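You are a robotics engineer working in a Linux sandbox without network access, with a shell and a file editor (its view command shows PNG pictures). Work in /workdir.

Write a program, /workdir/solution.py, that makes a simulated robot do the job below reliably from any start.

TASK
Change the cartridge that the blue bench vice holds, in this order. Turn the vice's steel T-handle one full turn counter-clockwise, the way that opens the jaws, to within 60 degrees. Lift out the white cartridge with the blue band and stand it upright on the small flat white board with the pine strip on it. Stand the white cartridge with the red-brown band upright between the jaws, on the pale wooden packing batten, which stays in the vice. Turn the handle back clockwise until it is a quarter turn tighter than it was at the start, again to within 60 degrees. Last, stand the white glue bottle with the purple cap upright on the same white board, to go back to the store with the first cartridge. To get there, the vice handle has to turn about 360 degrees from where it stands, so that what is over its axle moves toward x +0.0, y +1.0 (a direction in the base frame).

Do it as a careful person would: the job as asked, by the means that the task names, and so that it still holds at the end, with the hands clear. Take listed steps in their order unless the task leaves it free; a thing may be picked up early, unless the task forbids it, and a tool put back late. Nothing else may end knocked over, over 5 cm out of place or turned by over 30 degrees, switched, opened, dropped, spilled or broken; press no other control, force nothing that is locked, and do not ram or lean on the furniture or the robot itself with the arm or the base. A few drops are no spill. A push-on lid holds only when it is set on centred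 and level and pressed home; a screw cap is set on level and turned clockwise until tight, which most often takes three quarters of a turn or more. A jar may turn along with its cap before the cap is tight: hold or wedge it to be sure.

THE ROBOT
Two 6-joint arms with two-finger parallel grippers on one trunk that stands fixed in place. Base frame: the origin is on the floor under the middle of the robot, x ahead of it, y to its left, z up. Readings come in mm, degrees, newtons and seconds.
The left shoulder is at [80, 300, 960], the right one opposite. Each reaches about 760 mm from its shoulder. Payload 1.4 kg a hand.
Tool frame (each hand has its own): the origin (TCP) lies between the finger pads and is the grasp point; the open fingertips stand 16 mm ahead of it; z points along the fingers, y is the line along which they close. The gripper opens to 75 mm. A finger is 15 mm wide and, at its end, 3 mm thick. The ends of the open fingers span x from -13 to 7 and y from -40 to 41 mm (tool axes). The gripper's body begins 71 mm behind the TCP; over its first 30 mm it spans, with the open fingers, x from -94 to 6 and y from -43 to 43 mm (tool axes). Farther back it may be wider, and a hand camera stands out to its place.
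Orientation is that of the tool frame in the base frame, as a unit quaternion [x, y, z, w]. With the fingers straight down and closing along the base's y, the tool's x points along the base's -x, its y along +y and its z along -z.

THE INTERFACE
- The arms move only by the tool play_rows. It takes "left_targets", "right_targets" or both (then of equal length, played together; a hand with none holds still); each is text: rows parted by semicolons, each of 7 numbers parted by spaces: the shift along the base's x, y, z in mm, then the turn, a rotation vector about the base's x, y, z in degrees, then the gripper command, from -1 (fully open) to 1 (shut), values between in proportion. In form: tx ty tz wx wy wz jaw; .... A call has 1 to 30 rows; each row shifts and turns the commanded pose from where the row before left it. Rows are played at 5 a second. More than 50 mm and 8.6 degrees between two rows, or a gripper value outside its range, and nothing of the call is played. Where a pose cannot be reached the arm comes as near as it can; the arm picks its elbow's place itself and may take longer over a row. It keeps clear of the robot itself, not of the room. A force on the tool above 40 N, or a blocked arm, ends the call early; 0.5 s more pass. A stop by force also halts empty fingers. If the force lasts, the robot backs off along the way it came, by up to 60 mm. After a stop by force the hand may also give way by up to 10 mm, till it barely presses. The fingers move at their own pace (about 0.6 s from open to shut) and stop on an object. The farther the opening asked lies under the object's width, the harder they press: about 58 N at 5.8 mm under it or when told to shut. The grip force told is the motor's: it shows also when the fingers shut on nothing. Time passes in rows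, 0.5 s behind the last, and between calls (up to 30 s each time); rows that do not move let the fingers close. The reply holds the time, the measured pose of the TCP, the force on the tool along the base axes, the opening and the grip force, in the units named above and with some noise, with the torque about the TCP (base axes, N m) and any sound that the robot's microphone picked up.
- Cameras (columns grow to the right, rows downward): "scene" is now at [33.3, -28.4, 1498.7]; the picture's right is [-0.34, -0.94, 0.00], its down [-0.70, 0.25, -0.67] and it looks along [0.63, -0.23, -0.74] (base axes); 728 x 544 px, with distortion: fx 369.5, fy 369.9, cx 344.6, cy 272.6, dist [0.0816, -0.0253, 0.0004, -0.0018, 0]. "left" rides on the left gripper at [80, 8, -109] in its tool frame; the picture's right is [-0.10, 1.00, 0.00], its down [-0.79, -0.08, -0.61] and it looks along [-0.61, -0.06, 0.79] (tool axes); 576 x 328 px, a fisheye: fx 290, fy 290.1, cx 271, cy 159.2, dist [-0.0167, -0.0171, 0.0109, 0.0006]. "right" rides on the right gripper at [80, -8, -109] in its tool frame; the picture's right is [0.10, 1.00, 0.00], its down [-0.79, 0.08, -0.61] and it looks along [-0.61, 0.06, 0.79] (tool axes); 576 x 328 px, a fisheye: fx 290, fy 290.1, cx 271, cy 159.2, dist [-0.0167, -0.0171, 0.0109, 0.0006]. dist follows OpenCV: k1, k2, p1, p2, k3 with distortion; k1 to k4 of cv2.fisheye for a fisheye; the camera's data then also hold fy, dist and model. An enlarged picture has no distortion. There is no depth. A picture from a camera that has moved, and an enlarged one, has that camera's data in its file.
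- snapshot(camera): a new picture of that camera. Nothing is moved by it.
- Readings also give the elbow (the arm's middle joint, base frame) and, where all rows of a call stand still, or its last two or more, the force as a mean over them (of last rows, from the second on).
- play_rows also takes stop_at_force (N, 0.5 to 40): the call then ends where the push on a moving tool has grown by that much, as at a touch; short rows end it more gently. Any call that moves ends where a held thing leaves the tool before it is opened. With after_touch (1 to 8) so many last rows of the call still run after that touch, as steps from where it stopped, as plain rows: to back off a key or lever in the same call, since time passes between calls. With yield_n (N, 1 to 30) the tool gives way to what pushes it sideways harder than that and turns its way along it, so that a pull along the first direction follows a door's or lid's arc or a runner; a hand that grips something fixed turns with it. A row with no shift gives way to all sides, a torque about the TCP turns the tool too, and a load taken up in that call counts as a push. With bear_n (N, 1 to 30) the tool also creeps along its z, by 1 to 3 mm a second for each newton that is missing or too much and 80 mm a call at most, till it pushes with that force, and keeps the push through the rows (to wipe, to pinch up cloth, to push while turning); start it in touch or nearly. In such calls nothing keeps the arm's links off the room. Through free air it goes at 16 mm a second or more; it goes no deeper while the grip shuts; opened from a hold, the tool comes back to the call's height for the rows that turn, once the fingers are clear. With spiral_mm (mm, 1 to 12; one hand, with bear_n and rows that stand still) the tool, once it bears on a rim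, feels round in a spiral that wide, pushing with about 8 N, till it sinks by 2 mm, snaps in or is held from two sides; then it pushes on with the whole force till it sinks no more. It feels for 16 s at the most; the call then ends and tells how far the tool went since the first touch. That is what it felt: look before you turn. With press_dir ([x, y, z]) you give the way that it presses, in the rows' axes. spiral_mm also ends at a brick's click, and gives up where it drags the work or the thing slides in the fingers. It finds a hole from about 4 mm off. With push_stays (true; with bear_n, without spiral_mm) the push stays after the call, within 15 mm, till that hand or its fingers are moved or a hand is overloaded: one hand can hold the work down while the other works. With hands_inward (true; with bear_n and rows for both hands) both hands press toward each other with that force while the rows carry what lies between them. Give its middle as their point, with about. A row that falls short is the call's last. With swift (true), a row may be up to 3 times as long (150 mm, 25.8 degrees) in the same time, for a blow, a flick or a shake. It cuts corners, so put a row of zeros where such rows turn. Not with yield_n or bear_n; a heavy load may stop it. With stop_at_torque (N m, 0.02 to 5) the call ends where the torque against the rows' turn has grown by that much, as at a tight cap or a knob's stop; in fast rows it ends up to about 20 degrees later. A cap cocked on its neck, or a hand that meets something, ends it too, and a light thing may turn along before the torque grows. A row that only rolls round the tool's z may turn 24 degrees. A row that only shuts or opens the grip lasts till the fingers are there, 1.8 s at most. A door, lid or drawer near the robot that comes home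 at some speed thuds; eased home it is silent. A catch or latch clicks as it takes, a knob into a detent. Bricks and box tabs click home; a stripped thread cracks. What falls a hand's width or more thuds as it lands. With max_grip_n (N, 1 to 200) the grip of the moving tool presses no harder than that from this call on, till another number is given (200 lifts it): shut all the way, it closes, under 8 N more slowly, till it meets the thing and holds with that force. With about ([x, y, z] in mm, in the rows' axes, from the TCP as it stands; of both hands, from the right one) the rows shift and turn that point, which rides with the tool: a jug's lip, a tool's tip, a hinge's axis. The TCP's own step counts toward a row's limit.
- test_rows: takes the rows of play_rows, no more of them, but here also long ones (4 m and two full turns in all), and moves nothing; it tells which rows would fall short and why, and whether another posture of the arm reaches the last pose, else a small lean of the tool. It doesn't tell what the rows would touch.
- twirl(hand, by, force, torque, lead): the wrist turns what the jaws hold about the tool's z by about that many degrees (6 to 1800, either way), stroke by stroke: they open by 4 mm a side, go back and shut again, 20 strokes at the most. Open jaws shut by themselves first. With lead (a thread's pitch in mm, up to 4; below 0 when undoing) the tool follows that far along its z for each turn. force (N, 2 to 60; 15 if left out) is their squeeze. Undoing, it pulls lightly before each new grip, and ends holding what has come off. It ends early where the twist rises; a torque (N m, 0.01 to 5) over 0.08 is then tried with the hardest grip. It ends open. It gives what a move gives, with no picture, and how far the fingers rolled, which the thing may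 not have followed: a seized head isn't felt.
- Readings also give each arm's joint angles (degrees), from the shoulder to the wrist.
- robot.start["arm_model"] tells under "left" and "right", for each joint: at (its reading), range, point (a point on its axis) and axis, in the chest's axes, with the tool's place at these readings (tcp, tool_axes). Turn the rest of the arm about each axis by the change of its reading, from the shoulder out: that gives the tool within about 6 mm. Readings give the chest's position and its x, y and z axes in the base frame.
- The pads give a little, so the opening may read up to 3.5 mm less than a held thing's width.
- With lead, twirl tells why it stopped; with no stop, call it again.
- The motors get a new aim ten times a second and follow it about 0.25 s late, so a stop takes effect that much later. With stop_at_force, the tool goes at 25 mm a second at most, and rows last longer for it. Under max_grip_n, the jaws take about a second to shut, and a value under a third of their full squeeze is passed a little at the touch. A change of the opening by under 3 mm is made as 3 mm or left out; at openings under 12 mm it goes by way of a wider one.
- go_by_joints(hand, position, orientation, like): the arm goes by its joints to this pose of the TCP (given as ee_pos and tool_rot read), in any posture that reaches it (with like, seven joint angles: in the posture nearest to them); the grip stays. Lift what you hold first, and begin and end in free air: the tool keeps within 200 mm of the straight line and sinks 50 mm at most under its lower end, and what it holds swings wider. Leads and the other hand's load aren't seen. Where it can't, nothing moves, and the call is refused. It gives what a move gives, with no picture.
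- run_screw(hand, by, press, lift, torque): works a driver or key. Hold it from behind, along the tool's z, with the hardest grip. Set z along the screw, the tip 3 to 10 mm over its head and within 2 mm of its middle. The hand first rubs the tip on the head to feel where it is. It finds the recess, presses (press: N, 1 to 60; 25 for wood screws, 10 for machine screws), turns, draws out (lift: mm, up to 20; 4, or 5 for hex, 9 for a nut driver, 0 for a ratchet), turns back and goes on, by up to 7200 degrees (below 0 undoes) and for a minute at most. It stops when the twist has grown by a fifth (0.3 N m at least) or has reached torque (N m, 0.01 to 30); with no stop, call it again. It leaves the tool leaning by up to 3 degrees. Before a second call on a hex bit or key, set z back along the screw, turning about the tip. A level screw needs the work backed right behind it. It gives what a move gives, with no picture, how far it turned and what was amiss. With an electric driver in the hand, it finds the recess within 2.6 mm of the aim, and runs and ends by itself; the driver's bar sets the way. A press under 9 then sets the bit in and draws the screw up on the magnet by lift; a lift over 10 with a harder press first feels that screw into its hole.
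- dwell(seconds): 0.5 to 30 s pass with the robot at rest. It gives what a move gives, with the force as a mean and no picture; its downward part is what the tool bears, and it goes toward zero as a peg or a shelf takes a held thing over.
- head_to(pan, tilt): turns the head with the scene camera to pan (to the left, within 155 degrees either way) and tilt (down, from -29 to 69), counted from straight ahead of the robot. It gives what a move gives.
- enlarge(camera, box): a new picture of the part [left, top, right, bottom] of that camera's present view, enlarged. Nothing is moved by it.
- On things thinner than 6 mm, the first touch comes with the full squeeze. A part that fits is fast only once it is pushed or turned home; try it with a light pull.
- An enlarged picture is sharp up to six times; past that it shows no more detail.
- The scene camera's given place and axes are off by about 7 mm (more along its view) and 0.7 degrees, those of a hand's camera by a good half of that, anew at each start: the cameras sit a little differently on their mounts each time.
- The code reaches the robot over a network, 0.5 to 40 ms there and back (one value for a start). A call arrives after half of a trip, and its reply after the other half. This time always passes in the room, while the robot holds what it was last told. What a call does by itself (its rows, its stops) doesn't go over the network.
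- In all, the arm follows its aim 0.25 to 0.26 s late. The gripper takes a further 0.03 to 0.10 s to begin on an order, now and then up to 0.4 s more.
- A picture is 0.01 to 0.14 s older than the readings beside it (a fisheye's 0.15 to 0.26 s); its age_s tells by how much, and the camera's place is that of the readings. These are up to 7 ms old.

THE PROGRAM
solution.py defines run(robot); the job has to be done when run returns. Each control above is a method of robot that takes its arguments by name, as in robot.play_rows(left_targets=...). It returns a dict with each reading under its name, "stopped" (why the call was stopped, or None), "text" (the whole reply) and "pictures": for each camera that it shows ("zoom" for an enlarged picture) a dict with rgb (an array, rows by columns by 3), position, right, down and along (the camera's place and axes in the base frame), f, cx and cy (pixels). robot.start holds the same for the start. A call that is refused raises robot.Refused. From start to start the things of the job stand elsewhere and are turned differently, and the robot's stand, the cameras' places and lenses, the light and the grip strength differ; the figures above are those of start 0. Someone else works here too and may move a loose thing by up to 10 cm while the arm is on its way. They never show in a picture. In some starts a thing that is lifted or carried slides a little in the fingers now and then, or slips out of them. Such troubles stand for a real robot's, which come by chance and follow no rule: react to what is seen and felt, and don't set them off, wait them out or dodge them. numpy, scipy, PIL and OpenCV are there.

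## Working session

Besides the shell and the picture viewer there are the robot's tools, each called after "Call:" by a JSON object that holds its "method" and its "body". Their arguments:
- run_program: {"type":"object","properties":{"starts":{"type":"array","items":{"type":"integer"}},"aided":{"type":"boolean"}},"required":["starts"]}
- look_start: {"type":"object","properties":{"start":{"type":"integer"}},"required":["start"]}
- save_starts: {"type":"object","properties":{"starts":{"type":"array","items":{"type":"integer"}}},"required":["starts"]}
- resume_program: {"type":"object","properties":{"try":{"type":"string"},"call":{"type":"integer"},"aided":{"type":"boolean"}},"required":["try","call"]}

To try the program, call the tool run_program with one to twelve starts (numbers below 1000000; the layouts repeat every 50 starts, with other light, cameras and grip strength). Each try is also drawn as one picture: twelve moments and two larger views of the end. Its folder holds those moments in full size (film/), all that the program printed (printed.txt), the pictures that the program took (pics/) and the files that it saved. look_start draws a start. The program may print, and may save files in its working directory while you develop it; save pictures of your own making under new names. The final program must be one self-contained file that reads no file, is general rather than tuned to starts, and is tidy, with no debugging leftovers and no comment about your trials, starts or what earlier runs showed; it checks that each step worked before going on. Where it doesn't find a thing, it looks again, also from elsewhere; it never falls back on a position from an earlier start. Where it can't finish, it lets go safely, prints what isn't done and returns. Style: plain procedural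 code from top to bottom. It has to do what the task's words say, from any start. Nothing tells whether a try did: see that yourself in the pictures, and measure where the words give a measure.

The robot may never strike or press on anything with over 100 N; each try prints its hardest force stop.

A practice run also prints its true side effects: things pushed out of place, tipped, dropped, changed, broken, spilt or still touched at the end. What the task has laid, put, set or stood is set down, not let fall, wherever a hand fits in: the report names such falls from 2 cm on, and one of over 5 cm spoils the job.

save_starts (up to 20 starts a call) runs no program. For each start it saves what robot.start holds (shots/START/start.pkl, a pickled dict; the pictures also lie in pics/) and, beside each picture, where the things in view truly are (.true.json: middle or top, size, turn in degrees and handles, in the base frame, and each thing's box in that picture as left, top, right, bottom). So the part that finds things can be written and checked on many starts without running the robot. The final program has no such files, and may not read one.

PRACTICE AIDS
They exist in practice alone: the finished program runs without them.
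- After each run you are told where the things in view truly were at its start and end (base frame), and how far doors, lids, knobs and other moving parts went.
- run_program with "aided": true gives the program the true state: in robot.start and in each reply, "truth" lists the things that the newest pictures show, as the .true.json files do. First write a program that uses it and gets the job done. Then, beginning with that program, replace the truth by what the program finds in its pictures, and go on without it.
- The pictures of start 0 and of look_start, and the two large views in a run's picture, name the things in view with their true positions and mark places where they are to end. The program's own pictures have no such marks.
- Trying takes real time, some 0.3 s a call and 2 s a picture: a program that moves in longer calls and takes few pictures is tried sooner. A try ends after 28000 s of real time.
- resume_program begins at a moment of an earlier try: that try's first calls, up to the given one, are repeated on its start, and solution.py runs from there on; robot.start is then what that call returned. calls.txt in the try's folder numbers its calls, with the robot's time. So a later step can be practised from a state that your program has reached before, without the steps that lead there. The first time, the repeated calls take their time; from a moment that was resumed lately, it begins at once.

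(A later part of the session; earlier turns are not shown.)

Call:
{"method": "run_program", "body": {"starts": [300,304,309,313,317,322,326,330,335,338,341,346], "aided": false}}

```text
start 300: the program ran to its end; ended at 548 s after 319 calls; force stops 1, the hardest at 40 N; side effects: none; picture: runs/058_start300/film.png
truly, at the start (base frame, mm): vice handle middle [301.0, -460.0, 777.0], turned to 720.0 degrees (shut 0.0, open 4900.0); silicone cartridge middle [462.0, -440.0, 940.0], turned 0.0 degrees; cleated board middle [670.0, -303.0, 868.0], turned 90.0 degrees; adhesive cartridge middle [598.0, -47.0, 977.0], turned 90.0 degrees; pale batten middle [461.0, -460.0, 808.0], turned 0.0 degrees; glue bottle middle [531.0, -74.0, 947.0], turned 90.0 degrees; vice jaw middle [422.0, -460.0, 813.0], slid to 6.0 (shut -2.0, open 55.0); pine cleat middle [670.0, -303.0, 886.0], turned 90.0 degrees; worktop end piece middle [720.0, -553.0, 914.0], turned 0.0 degrees
truly, at the end (base frame, mm): vice handle middle [302.0, -460.0, 777.0], turned to 803.7 degrees (shut 0.0, open 4900.0); silicone cartridge middle [609.0, -359.0, 994.0], turned 16.0 degrees; cleated board middle [670.0, -303.0, 868.0], turned 90.0 degrees; adhesive cartridge middle [462.0, -443.0, 940.0], turned 30.0 degrees; pale batten middle [462.0, -460.0, 808.0], turned 0.0 degrees; glue bottle middle [603.0, -200.0, 964.0], turned 27.0 degrees
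truly, parts that move: vice handle turns from 0 (shut) to 4900 (open) degrees: 720 at the start, 358.1 to 803.7 on the way, 803.7 at the end; vice jaw slides from -2 (shut) to 55 (open) mm: 6 at the start, 2 to 6.9 on the way, 6.9 at the end; left cleat screw slides from -1 (shut) to 27 (open) mm: 26 at the start, 26 to 26 on the way, 26 at the end; back right carcass screw slides from -1 (shut) to 23 (open) mm: 0 at the start, 0 to 0 on the way, 0 at the end; front right carcass screw slides from -1 (shut) to 23 (open) mm: 0 at the start, 0 to 0 on the way, 0 at the end; right cleat screw slides from -1 (shut) to 27 (open) mm: 26 at the start, 26 to 26 on the way, 26 at the end
The glue bottle has slipped in the fingers.

start 304: the program ran to its end; ended at 571 s after 315 calls; force stops 0; side effects: none; picture: runs/058_start304/film.png
truly, at the start (base frame, mm): vice handle middle [503.0, -148.0, 777.0], turned to 720.0 degrees (shut 0.0, open 4900.0); silicone cartridge middle [602.0, -20.0, 940.0], turned 45.0 degrees; cleated board middle [682.0, 195.0, 868.0], turned 135.0 degrees; adhesive cartridge middle [460.0, 214.0, 977.0], turned -19.0 degrees; pale batten middle [616.0, -35.0, 808.0], turned 45.0 degrees; glue bottle middle [502.0, 298.0, 947.0], turned -105.0 degrees; vice jaw middle [588.0, -62.0, 813.0], slid to 6.0 (shut -2.0, open 55.0); pine cleat middle [682.0, 195.0, 886.0], turned 135.0 degrees
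truly, at the end (base frame, mm): vice handle middle [504.0, -147.0, 777.0], turned to 803.2 degrees (shut 0.0, open 4900.0); silicone cartridge middle [638.0, 162.0, 994.0], turned 105.0 degrees; cleated board middle [682.0, 195.0, 868.0], turned 135.0 degrees; adhesive cartridge middle [610.0, -27.0, 940.0], turned -45.0 degrees; pale batten middle [617.0, -34.0, 808.0], turned 45.0 degrees; glue bottle middle [563.0, 221.0, 964.0], turned 166.0 degrees
truly, parts that move: vice handle turns from 0 (shut) to 4900 (open) degrees: 720 at the start, 359.7 to 803.2 on the way, 803.2 at the end; vice jaw slides from -2 (shut) to 55 (open) mm: 6 at the start, 2 to 6.9 on the way, 6.9 at the end; front right carcass screw slides from -1 (shut) to 23 (open) mm: 0 at the start, 0 to 0 on the way, 0 at the end; left cleat screw slides from -1 (shut) to 27 (open) mm: 26 at the start, 26 to 26 on the way, 26 at the end; right cleat screw slides from -1 (shut) to 27 (open) mm: 26 at the start, 26 to 26 on the way, 26 at the end; back right carcass screw slides from -1 (shut) to 23 (open) mm: 0 at the start, 0 to 0 on the way, 0 at the end

start 309: the program ran to its end; ended at 480 s after 278 calls; force stops 0; side effects: none; picture: runs/058_start309/film.png
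truly, at the start (base frame, mm): vice handle middle [251.0, -510.0, 777.0], turned to 720.0 degrees (shut 0.0, open 4900.0); silicone cartridge middle [412.0, -490.0, 940.0], turned 0.0 degrees; cleated board middle [620.0, -332.0, 868.0], turned 90.0 degrees; adhesive cartridge middle [492.0, -56.0, 977.0], turned -176.0 degrees; pale batten middle [411.0, -510.0, 808.0], turned 0.0 degrees; glue bottle middle [485.0, -133.0, 947.0], turned 147.0 degrees; vice jaw middle [372.0, -510.0, 813.0], slid to 6.0 (shut -2.0, open 55.0)
truly, at the end (base frame, mm): vice handle middle [252.0, -510.0, 777.0], turned to 804.5 degrees (shut 0.0, open 4900.0); silicone cartridge middle [561.0, -394.0, 994.0], turned 10.0 degrees; cleated board middle [620.0, -332.0, 868.0], turned 90.0 degrees; adhesive cartridge middle [412.0, -488.0, 940.0], turned 90.0 degrees; pale batten middle [412.0, -510.0, 808.0], turned 0.0 degrees; glue bottle middle [553.0, -226.0, 964.0], turned -180.0 degrees
truly, parts that move: vice handle turns from 0 (shut) to 4900 (open) degrees: 720 at the start, 351.5 to 804.5 on the way, 804.5 at the end; vice jaw slides from -2 (shut) to 55 (open) mm: 6 at the start, 1.9 to 6.9 on the way, 6.9 at the end; right cleat screw slides from -1 (shut) to 27 (open) mm: 26 at the start, 26 to 26 on the way, 26 at the end; left cleat screw slides from -1 (shut) to 27 (open) mm: 26 at the start, 26 to 26 on the way, 26 at the end; back right carcass screw slides from -1 (shut) to 23 (open) mm: 0 at the start, 0 to 0 on the way, 0 at the end; front right carcass screw slides from -1 (shut) to 23 (open) mm: 0 at the start, 0 to 0 on the way, 0 at the end

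start 313: the program ran to its end; ended at 481 s after 281 calls; force stops 0; side effects: none; picture: runs/058_start313/film.png
truly, at the start (base frame, mm): vice handle middle [574.0, -148.0, 777.0], turned to 720.0 degrees (shut 0.0, open 4900.0); silicone cartridge middle [672.0, -20.0, 940.0], turned 45.0 degrees; cleated board middle [733.0, 215.0, 868.0], turned 135.0 degrees; adhesive cartridge middle [479.0, 327.0, 977.0], turned 36.0 degrees; pale batten middle [687.0, -35.0, 808.0], turned 45.0 degrees; glue bottle middle [561.0, 407.0, 947.0], turned -145.0 degrees; vice jaw middle [659.0, -62.0, 813.0], slid to 6.0 (shut -2.0, open 55.0); pine cleat middle [733.0, 215.0, 886.0], turned 135.0 degrees
truly, at the end (base frame, mm): vice handle middle [574.0, -147.0, 777.0], turned to 800.2 degrees (shut 0.0, open 4900.0); silicone cartridge middle [691.0, 173.0, 994.0], turned 69.0 degrees; cleated board middle [733.0, 215.0, 868.0], turned 135.0 degrees; adhesive cartridge middle [687.0, -34.0, 940.0], turned -15.0 degrees; pale batten middle [687.0, -34.0, 808.0], turned 45.0 degrees; glue bottle middle [600.0, 238.0, 964.0], turned 145.0 degrees
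truly, parts that move: vice handle turns from 0 (shut) to 4900 (open) degrees: 720 at the start, 359.9 to 800.2 on the way, 800.2 at the end; vice jaw slides from -2 (shut) to 55 (open) mm: 6 at the start, 2 to 6.9 on the way, 6.9 at the end; right cleat screw slides from -1 (shut) to 27 (open) mm: 26 at the start, 26 to 26 on the way, 26 at the end; back right carcass screw slides from -1 (shut) to 23 (open) mm: 0 at the start, 0 to 0 on the way, 0 at the end; front right carcass screw slides from -1 (shut) to 23 (open) mm: 0 at the start, 0 to 0 on the way, 0 at the end; left cleat screw slides from -1 (shut) to 27 (open) mm: 26 at the start, 26 to 26 on the way, 26 at the end

start 317: the program ran to its end; ended at 465 s after 270 calls; force stops 0; side effects: none; picture: runs/058_start317/film.png
truly, at the start (base frame, mm): vice handle middle [351.0, -210.0, 777.0], turned to 720.0 degrees (shut 0.0, open 4900.0); silicone cartridge middle [512.0, -190.0, 940.0], turned 0.0 degrees; cleated board middle [720.0, -135.0, 868.0], turned 90.0 degrees; adhesive cartridge middle [603.0, 209.0, 977.0], turned -66.0 degrees; pale batten middle [511.0, -210.0, 808.0], turned 0.0 degrees; glue bottle middle [707.0, 123.0, 947.0], turned -1.0 degrees; vice jaw middle [472.0, -210.0, 813.0], slid to 6.0 (shut -2.0, open 55.0); pine cleat middle [720.0, -135.0, 886.0], turned 90.0 degrees; worktop end piece middle [770.0, -385.0, 914.0], turned 0.0 degrees
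truly, at the end (base frame, mm): vice handle middle [352.0, -210.0, 777.0], turned to 805.1 degrees (shut 0.0, open 4900.0); silicone cartridge middle [658.0, -132.0, 994.0], turned -12.0 degrees; cleated board middle [720.0, -135.0, 868.0], turned 90.0 degrees; adhesive cartridge middle [512.0, -202.0, 940.0], turned -90.0 degrees; pale batten middle [512.0, -210.0, 808.0], turned 0.0 degrees; glue bottle middle [656.0, -21.0, 964.0], turned -23.0 degrees
truly, parts that move: vice handle turns from 0 (shut) to 4900 (open) degrees: 720 at the start, 361.7 to 805.1 on the way, 805.1 at the end; vice jaw slides from -2 (shut) to 55 (open) mm: 6 at the start, 2 to 6.9 on the way, 6.9 at the end; back right carcass screw slides from -1 (shut) to 23 (open) mm: 0 at the start, 0 to 0 on the way, 0 at the end; front right carcass screw slides from -1 (shut) to 23 (open) mm: 0 at the start, 0 to 0 on the way, 0 at the end; left cleat screw slides from -1 (shut) to 27 (open) mm: 26 at the start, 26 to 26 on the way, 26 at the end; right cleat screw slides from -1 (shut) to 27 (open) mm: 26 at the start, 26 to 26 on the way, 26 at the end

start 322: the program ran to its end; ended at 621 s after 354 calls; force stops 0; side effects: none; picture: runs/058_start322/film.png
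truly, at the start (base frame, mm): vice handle middle [201.0, -510.0, 777.0], turned to 720.0 degrees (shut 0.0, open 4900.0); silicone cartridge middle [362.0, -490.0, 940.0], turned 0.0 degrees; cleated board middle [570.0, -412.0, 868.0], turned 90.0 degrees; adhesive cartridge middle [481.0, -159.0, 977.0], turned 180.0 degrees; pale batten middle [361.0, -510.0, 808.0], turned 0.0 degrees; glue bottle middle [428.0, -270.0, 947.0], turned 99.0 degrees; vice jaw middle [322.0, -510.0, 813.0], slid to 6.0 (shut -2.0, open 55.0); pine cleat middle [570.0, -412.0, 886.0], turned 90.0 degrees; worktop end piece middle [620.0, -662.0, 914.0], turned 0.0 degrees
truly, at the end (base frame, mm): vice handle middle [202.0, -510.0, 777.0], turned to 808.7 degrees (shut 0.0, open 4900.0); silicone cartridge middle [505.0, -467.0, 994.0], turned 44.0 degrees; cleated board middle [570.0, -412.0, 868.0], turned 90.0 degrees; adhesive cartridge middle [362.0, -526.0, 940.0], turned 180.0 degrees; pale batten middle [362.0, -510.0, 808.0], turned 0.0 degrees; glue bottle middle [509.0, -304.0, 964.0], turned 164.0 degrees
truly, parts that move: vice handle turns from 0 (shut) to 4900 (open) degrees: 720 at the start, 346.1 to 808.8 on the way, 808.7 at the end; vice jaw slides from -2 (shut) to 55 (open) mm: 6 at the start, 1.8 to 7 on the way, 7 at the end; right cleat screw slides from -1 (shut) to 27 (open) mm: 26 at the start, 26 to 26 on the way, 26 at the end; left cleat screw slides from -1 (shut) to 27 (open) mm: 26 at the start, 26 to 26 on the way, 26 at the end; back right carcass screw slides from -1 (shut) to 23 (open) mm: 0 at the start, 0 to 0 on the way, 0 at the end; front right carcass screw slides from -1 (shut) to 23 (open) mm: 0 at the start, 0 to 0 on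 the way, 0 at the end
The blue-band cartridge has slipped in the fingers.

start 326: the program ran to its end; ended at 482 s after 285 calls; force stops 0; side effects: none; picture: runs/058_start326/film.png
truly, at the start (base frame, mm): vice handle middle [301.0, -510.0, 777.0], turned to 720.0 degrees (shut 0.0, open 4900.0); silicone cartridge middle [462.0, -490.0, 940.0], turned 0.0 degrees; cleated board middle [670.0, -366.0, 868.0], turned 90.0 degrees; adhesive cartridge middle [551.0, -55.0, 977.0], turned -25.0 degrees; pale batten middle [461.0, -510.0, 808.0], turned 0.0 degrees; glue bottle middle [551.0, -134.0, 947.0], turned 83.0 degrees; vice jaw middle [422.0, -510.0, 813.0], slid to 6.0 (shut -2.0, open 55.0)
truly, at the end (base frame, mm): vice handle middle [302.0, -510.0, 777.0], turned to 805.2 degrees (shut 0.0, open 4900.0); silicone cartridge middle [610.0, -421.0, 994.0], turned 13.0 degrees; cleated board middle [670.0, -366.0, 868.0], turned 90.0 degrees; adhesive cartridge middle [462.0, -494.0, 940.0], turned -30.0 degrees; pale batten middle [462.0, -510.0, 808.0], turned 0.0 degrees; glue bottle middle [607.0, -258.0, 964.0], turned 14.0 degrees
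truly, parts that move: vice handle turns from 0 (shut) to 4900 (open) degrees: 720 at the start, 359 to 805.2 on the way, 805.2 at the end; vice jaw slides from -2 (shut) to 55 (open) mm: 6 at the start, 2 to 6.9 on the way, 6.9 at the end; left cleat screw slides from -1 (shut) to 27 (open) mm: 26 at the start, 26 to 26 on the way, 26 at the end; back right carcass screw slides from -1 (shut) to 23 (open) mm: 0 at the start, 0 to 0 on the way, 0 at the end; front right carcass screw slides from -1 (shut) to 23 (open) mm: 0 at the start, 0 to 0 on the way, 0 at the end; right cleat screw slides from -1 (shut) to 27 (open) mm: 26 at the start, 26 to 26 on the way, 26 at the end

start 330: the program ran to its end; ended at 506 s after 291 calls; force stops 0; side effects: none; picture: runs/058_start330/film.png
truly, at the start (base frame, mm): vice handle middle [538.0, -183.0, 777.0], turned to 720.0 degrees (shut 0.0, open 4900.0); silicone cartridge middle [637.0, -55.0, 940.0], turned 45.0 degrees; cleated board middle [701.0, 175.0, 868.0], turned 135.0 degrees; adhesive cartridge middle [458.0, 203.0, 977.0], turned 46.0 degrees; pale batten middle [652.0, -70.0, 808.0], turned 45.0 degrees; glue bottle middle [509.0, 361.0, 947.0], turned 4.0 degrees; vice jaw middle [623.0, -98.0, 813.0], slid to 6.0 (shut -2.0, open 55.0); pine cleat middle [701.0, 175.0, 886.0], turned 135.0 degrees
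truly, at the end (base frame, mm): vice handle middle [539.0, -182.0, 777.0], turned to 805.8 degrees (shut 0.0, open 4900.0); silicone cartridge middle [652.0, 142.0, 994.0], turned 99.0 degrees; cleated board middle [701.0, 175.0, 868.0], turned 135.0 degrees; adhesive cartridge middle [647.0, -64.0, 940.0], turned 15.0 degrees; pale batten middle [652.0, -70.0, 808.0], turned 45.0 degrees; glue bottle middle [584.0, 203.0, 964.0], turned -37.0 degrees
truly, parts that move: vice handle turns from 0 (shut) to 4900 (open) degrees: 720 at the start, 366.8 to 805.8 on the way, 805.8 at the end; vice jaw slides from -2 (shut) to 55 (open) mm: 6 at the start, 2.1 to 7 on the way, 7 at the end; front right carcass screw slides from -1 (shut) to 23 (open) mm: 0 at the start, 0 to 0 on the way, 0 at the end; right cleat screw slides from -1 (shut) to 27 (open) mm: 26 at the start, 26 to 26 on the way, 26 at the end; back right carcass screw slides from -1 (shut) to 23 (open) mm: 0 at the start, 0 to 0 on the way, 0 at the end; left cleat screw slides from -1 (shut) to 27 (open) mm: 26 at the start, 26 to 26 on the way, 26 at the end

start 335: the program ran to its end; ended at 452 s after 263 calls; force stops 0; side effects: none; picture: runs/058_start335/film.png
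truly, at the start (base frame, mm): vice handle middle [251.0, -510.0, 777.0], turned to 720.0 degrees (shut 0.0, open 4900.0); silicone cartridge middle [412.0, -490.0, 940.0], turned 0.0 degrees; cleated board middle [620.0, -355.0, 868.0], turned 90.0 degrees; adhesive cartridge middle [472.0, -21.0, 977.0], turned 86.0 degrees; pale batten middle [411.0, -510.0, 808.0], turned 0.0 degrees; glue bottle middle [488.0, -151.0, 947.0], turned 115.0 degrees; vice jaw middle [372.0, -510.0, 813.0], slid to 6.0 (shut -2.0, open 55.0)
truly, at the end (base frame, mm): vice handle middle [252.0, -510.0, 777.0], turned to 804.2 degrees (shut 0.0, open 4900.0); silicone cartridge middle [559.0, -410.0, 994.0], turned 9.0 degrees; cleated board middle [620.0, -355.0, 868.0], turned 90.0 degrees; adhesive cartridge middle [412.0, -491.0, 940.0], turned 60.0 degrees; pale batten middle [412.0, -510.0, 808.0], turned 0.0 degrees; glue bottle middle [555.0, -250.0, 964.0], turned 162.0 degrees
truly, parts that move: vice handle turns from 0 (shut) to 4900 (open) degrees: 720 at the start, 359.9 to 804.2 on the way, 804.2 at the end; vice jaw slides from -2 (shut) to 55 (open) mm: 6 at the start, 2 to 6.9 on the way, 6.9 at the end; right cleat screw slides from -1 (shut) to 27 (open) mm: 26 at the start, 26 to 26 on the way, 26 at the end; left cleat screw slides from -1 (shut) to 27 (open) mm: 26 at the start, 26 to 26 on the way, 26 at the end; back right carcass screw slides from -1 (shut) to 23 (open) mm: 0 at the start, 0 to 0 on the way, 0 at the end; front right carcass screw slides from -1 (shut) to 23 (open) mm: 0 at the start, 0 to 0 on the way, 0 at the end

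start 338: the program ran to its end; ended at 565 s after 295 calls; force stops 0; side effects: none; picture: runs/058_start338/film.png
truly, at the start (base frame, mm): vice handle middle [460.0, 301.0, 777.0], turned to 720.0 degrees (shut 0.0, open 4900.0); silicone cartridge middle [440.0, 462.0, 940.0], turned 90.0 degrees; cleated board middle [341.0, 670.0, 868.0], turned -180.0 degrees; adhesive cartridge middle [17.0, 584.0, 977.0], turned -60.0 degrees; pale batten middle [460.0, 461.0, 808.0], turned 90.0 degrees; glue bottle middle [110.0, 621.0, 947.0], turned -95.0 degrees; vice jaw middle [460.0, 422.0, 813.0], slid to 6.0 (shut -2.0, open 55.0); pine cleat middle [341.0, 670.0, 886.0], turned -180.0 degrees
truly, at the end (base frame, mm): vice handle middle [460.0, 302.0, 777.0], turned to 804.1 degrees (shut 0.0, open 4900.0); silicone cartridge middle [342.0, 601.0, 994.0], turned 122.0 degrees; cleated board middle [341.0, 670.0, 868.0], turned 180.0 degrees; adhesive cartridge middle [448.0, 462.0, 940.0], turned -90.0 degrees; pale batten middle [460.0, 462.0, 808.0], turned 90.0 degrees; glue bottle middle [230.0, 608.0, 965.0], turned 179.0 degrees
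truly, parts that move: vice handle turns from 0 (shut) to 4900 (open) degrees: 720 at the start, 352.8 to 804.1 on the way, 804.1 at the end; vice jaw slides from -2 (shut) to 55 (open) mm: 6 at the start, 1.9 to 6.9 on the way, 6.9 at the end; right cleat screw slides from -1 (shut) to 27 (open) mm: 26 at the start, 26 to 26 on the way, 26 at the end; back right carcass screw slides from -1 (shut) to 23 (open) mm: 0 at the start, 0 to 0 on the way, 0 at the end; front right carcass screw slides from -1 (shut) to 23 (open) mm: 0 at the start, 0 to 0 on the way, 0 at the end; left cleat screw slides from -1 (shut) to 27 (open) mm: 26 at the start, 26 to 26 on the way, 26 at the end

start 341: the program ran to its end; ended at 740 s after 499 calls; force stops 0; side effects: none; picture: runs/058_start341/film.png
truly, at the start (base frame, mm): vice handle middle [574.0, -148.0, 777.0], turned to 720.0 degrees (shut 0.0, open 4900.0); silicone cartridge middle [672.0, -20.0, 940.0], turned 45.0 degrees; cleated board middle [737.0, 211.0, 868.0], turned 135.0 degrees; adhesive cartridge middle [493.0, 278.0, 977.0], turned -11.0 degrees; pale batten middle [687.0, -35.0, 808.0], turned 45.0 degrees; glue bottle middle [578.0, 337.0, 947.0], turned 50.0 degrees; vice jaw middle [659.0, -62.0, 813.0], slid to 6.0 (shut -2.0, open 55.0); pine cleat middle [737.0, 211.0, 886.0], turned 135.0 degrees
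truly, at the end (base frame, mm): vice handle middle [574.0, -147.0, 777.0], turned to 801.5 degrees (shut 0.0, open 4900.0); silicone cartridge middle [692.0, 174.0, 994.0], turned 96.0 degrees; cleated board middle [737.0, 211.0, 868.0], turned 135.0 degrees; adhesive cartridge middle [677.0, -24.0, 940.0], turned -75.0 degrees; pale batten middle [687.0, -34.0, 808.0], turned 45.0 degrees; glue bottle middle [614.0, 237.0, 965.0], turned -23.0 degrees
truly, parts that move: vice handle turns from 0 (shut) to 4900 (open) degrees: 720 at the start, 361.1 to 801.5 on the way, 801.5 at the end; vice jaw slides from -2 (shut) to 55 (open) mm: 6 at the start, 2 to 6.9 on the way, 6.9 at the end; left cleat screw slides from -1 (shut) to 27 (open) mm: 26 at the start, 26 to 26 on the way, 26 at the end; right cleat screw slides from -1 (shut) to 27 (open) mm: 26 at the start, 26 to 26 on the way, 26 at the end; back right carcass screw slides from -1 (shut) to 23 (open) mm: 0 at the start, 0 to 0 on the way, 0 at the end; front right carcass screw slides from -1 (shut) to 23 (open) mm: 0 at the start, 0 to 0 on the way, 0 at the end
The blue-band cartridge has slipped in the fingers.
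The red-band cartridge has slipped in the fingers.

start 346: the program ran to its end; ended at 463 s after 261 calls; force stops 0; side effects: none; picture: runs/058_start346/film.png
truly, at the start (base frame, mm): vice handle middle [351.0, -210.0, 777.0], turned to 720.0 degrees (shut 0.0, open 4900.0); silicone cartridge middle [512.0, -190.0, 940.0], turned 0.0 degrees; cleated board middle [720.0, -106.0, 868.0], turned 90.0 degrees; adhesive cartridge middle [612.0, 202.0, 977.0], turned 87.0 degrees; pale batten middle [511.0, -210.0, 808.0], turned 0.0 degrees; glue bottle middle [588.0, 123.0, 947.0], turned -71.0 degrees; vice jaw middle [472.0, -210.0, 813.0], slid to 6.0 (shut -2.0, open 55.0); pine cleat middle [720.0, -106.0, 886.0], turned 90.0 degrees; worktop end piece middle [770.0, -356.0, 914.0], turned 0.0 degrees
truly, at the end (base frame, mm): vice handle middle [352.0, -210.0, 777.0], turned to 805.4 degrees (shut 0.0, open 4900.0); silicone cartridge middle [657.0, -159.0, 994.0], turned 0.0 degrees; cleated board middle [720.0, -106.0, 868.0], turned 90.0 degrees; adhesive cartridge middle [512.0, -197.0, 940.0], turned 120.0 degrees; pale batten middle [512.0, -210.0, 808.0], turned 0.0 degrees; glue bottle middle [651.0, -2.0, 965.0], turned -35.0 degrees
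truly, parts that move: vice handle turns from 0 (shut) to 4900 (open) degrees: 720 at the start, 364.2 to 805.4 on the way, 805.4 at the end; vice jaw slides from -2 (shut) to 55 (open) mm: 6 at the start, 2 to 6.9 on the way, 6.9 at the end; left cleat screw slides from -1 (shut) to 27 (open) mm: 26 at the start, 26 to 26 on the way, 26 at the end; right cleat screw slides from -1 (shut) to 27 (open) mm: 26 at the start, 26 to 26 on the way, 26 at the end; front right carcass screw slides from -1 (shut) to 23 (open) mm: 0 at the start, 0 to 0 on the way, 0 at the end; back right carcass screw slides from -1 (shut) to 23 (open) mm: 0 at the start, 0 to 0 on the way, 0 at the end
```

View /workdir/runs/058_start300/film.png

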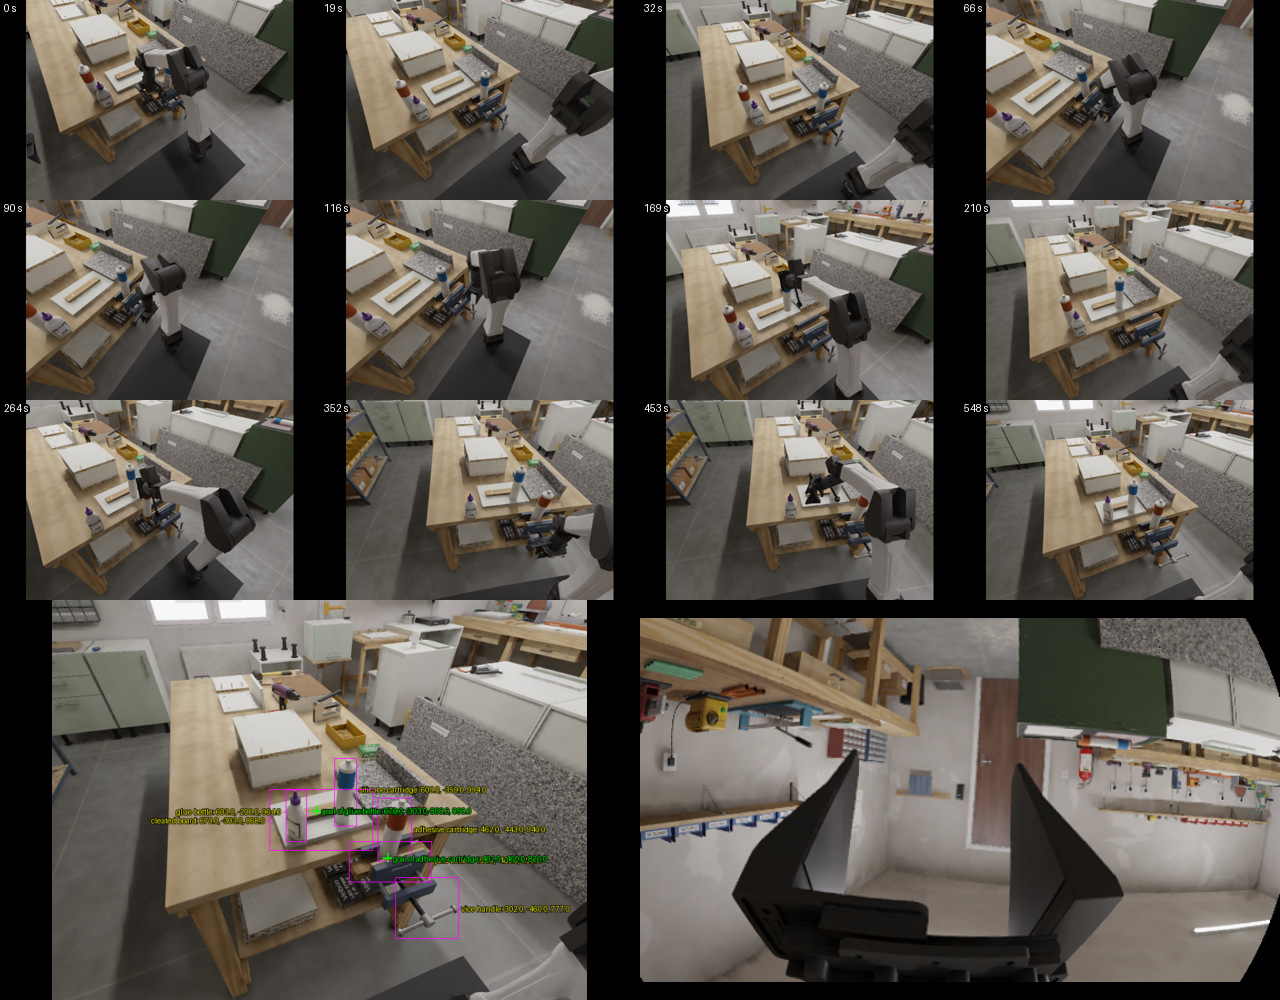

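```bash
cd /workdir && grep -n -i 'force\|blocked\|left the' runs/058_start300/calls.txt | cut -c1-220 | head; echo; grep -c . runs/058_start341/calls.txt; grep -n -i 'stop\|thud' runs/058_start341/calls.txt | cut -c1-220 | head; grep -il 'thud' runs/058_start*/calls.txt
```

```text
499
```

```bash
cd /workdir && ls runs/058_start300 && cut -c1-130 runs/058_start300/calls.txt | sed -n 1,6p; cat runs/058_start300/printed.txt; awk '{print}' runs/058_start300/calls.txt | cut -c1-110 | sed -n 195,262p
```

```text
calls.txt
film
film.png
pics
printed.txt
solution.py
1 3.8 s play_rows
2 7.3 s play_rows
3 12.6 s play_rows
4 18.1 s play_rows
5 19.2 s head_to
6 19.2 s snapshot
The glue bottle has slipped in the fingers.
195 335.4 s play_rows
196 336.8 s play_rows
197 338.1 s play_rows
198 339.8 s play_rows
199 343.2 s play_rows
200 344.3 s play_rows
201 344.4 s snapshot
202 346.1 s play_rows
203 347.6 s play_rows
204 349.1 s play_rows
205 350.7 s play_rows
206 352.4 s play_rows
207 354.1 s play_rows
208 355.8 s play_rows
209 357.3 s play_rows
210 358.6 s play_rows
211 360.4 s play_rows
212 364.5 s play_rows
213 366.1 s head_to
214 366.1 s enlarge
215 375.8 s play_rows
216 375.8 s snapshot
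217 377.5 s play_rows
218 379.0 s play_rows
219 380.3 s play_rows
220 382.2 s play_rows
221 383.6 s play_rows
222 384.9 s play_rows
223 386.6 s play_rows
224 388.3 s play_rows
225 389.8 s play_rows
226 391.6 s play_rows
227 392.9 s play_rows
228 394.2 s play_rows
229 395.5 s play_rows
230 397.2 s play_rows
231 401.2 s play_rows
232 402.2 s head_to
233 402.2 s enlarge
234 408.1 s head_to
235 408.1 s enlarge
236 409.6 s head_to
237 409.6 s enlarge
238 411.2 s head_to
239 411.2 s enlarge
240 413.2 s head_to
241 413.2 s enlarge
242 424.2 s play_rows
243 424.9 s play_rows
244 426.0 s play_rows
245 426.0 s snapshot
246 427.7 s play_rows
247 435.5 s play_rows
248 436.8 s play_rows
249 438.0 s head_to
250 438.0 s enlarge
251 439.4 s head_to
252 439.4 s enlarge
253 440.9 s head_to
254 440.9 s enlarge
255 442.7 s head_to
256 442.7 s enlarge
257 453.3 s play_rows
258 454.0 s play_rows
259 455.1 s play_rows
260 455.2 s snapshot
261 457.0 s play_rows
262 458.2 s play_rows
```

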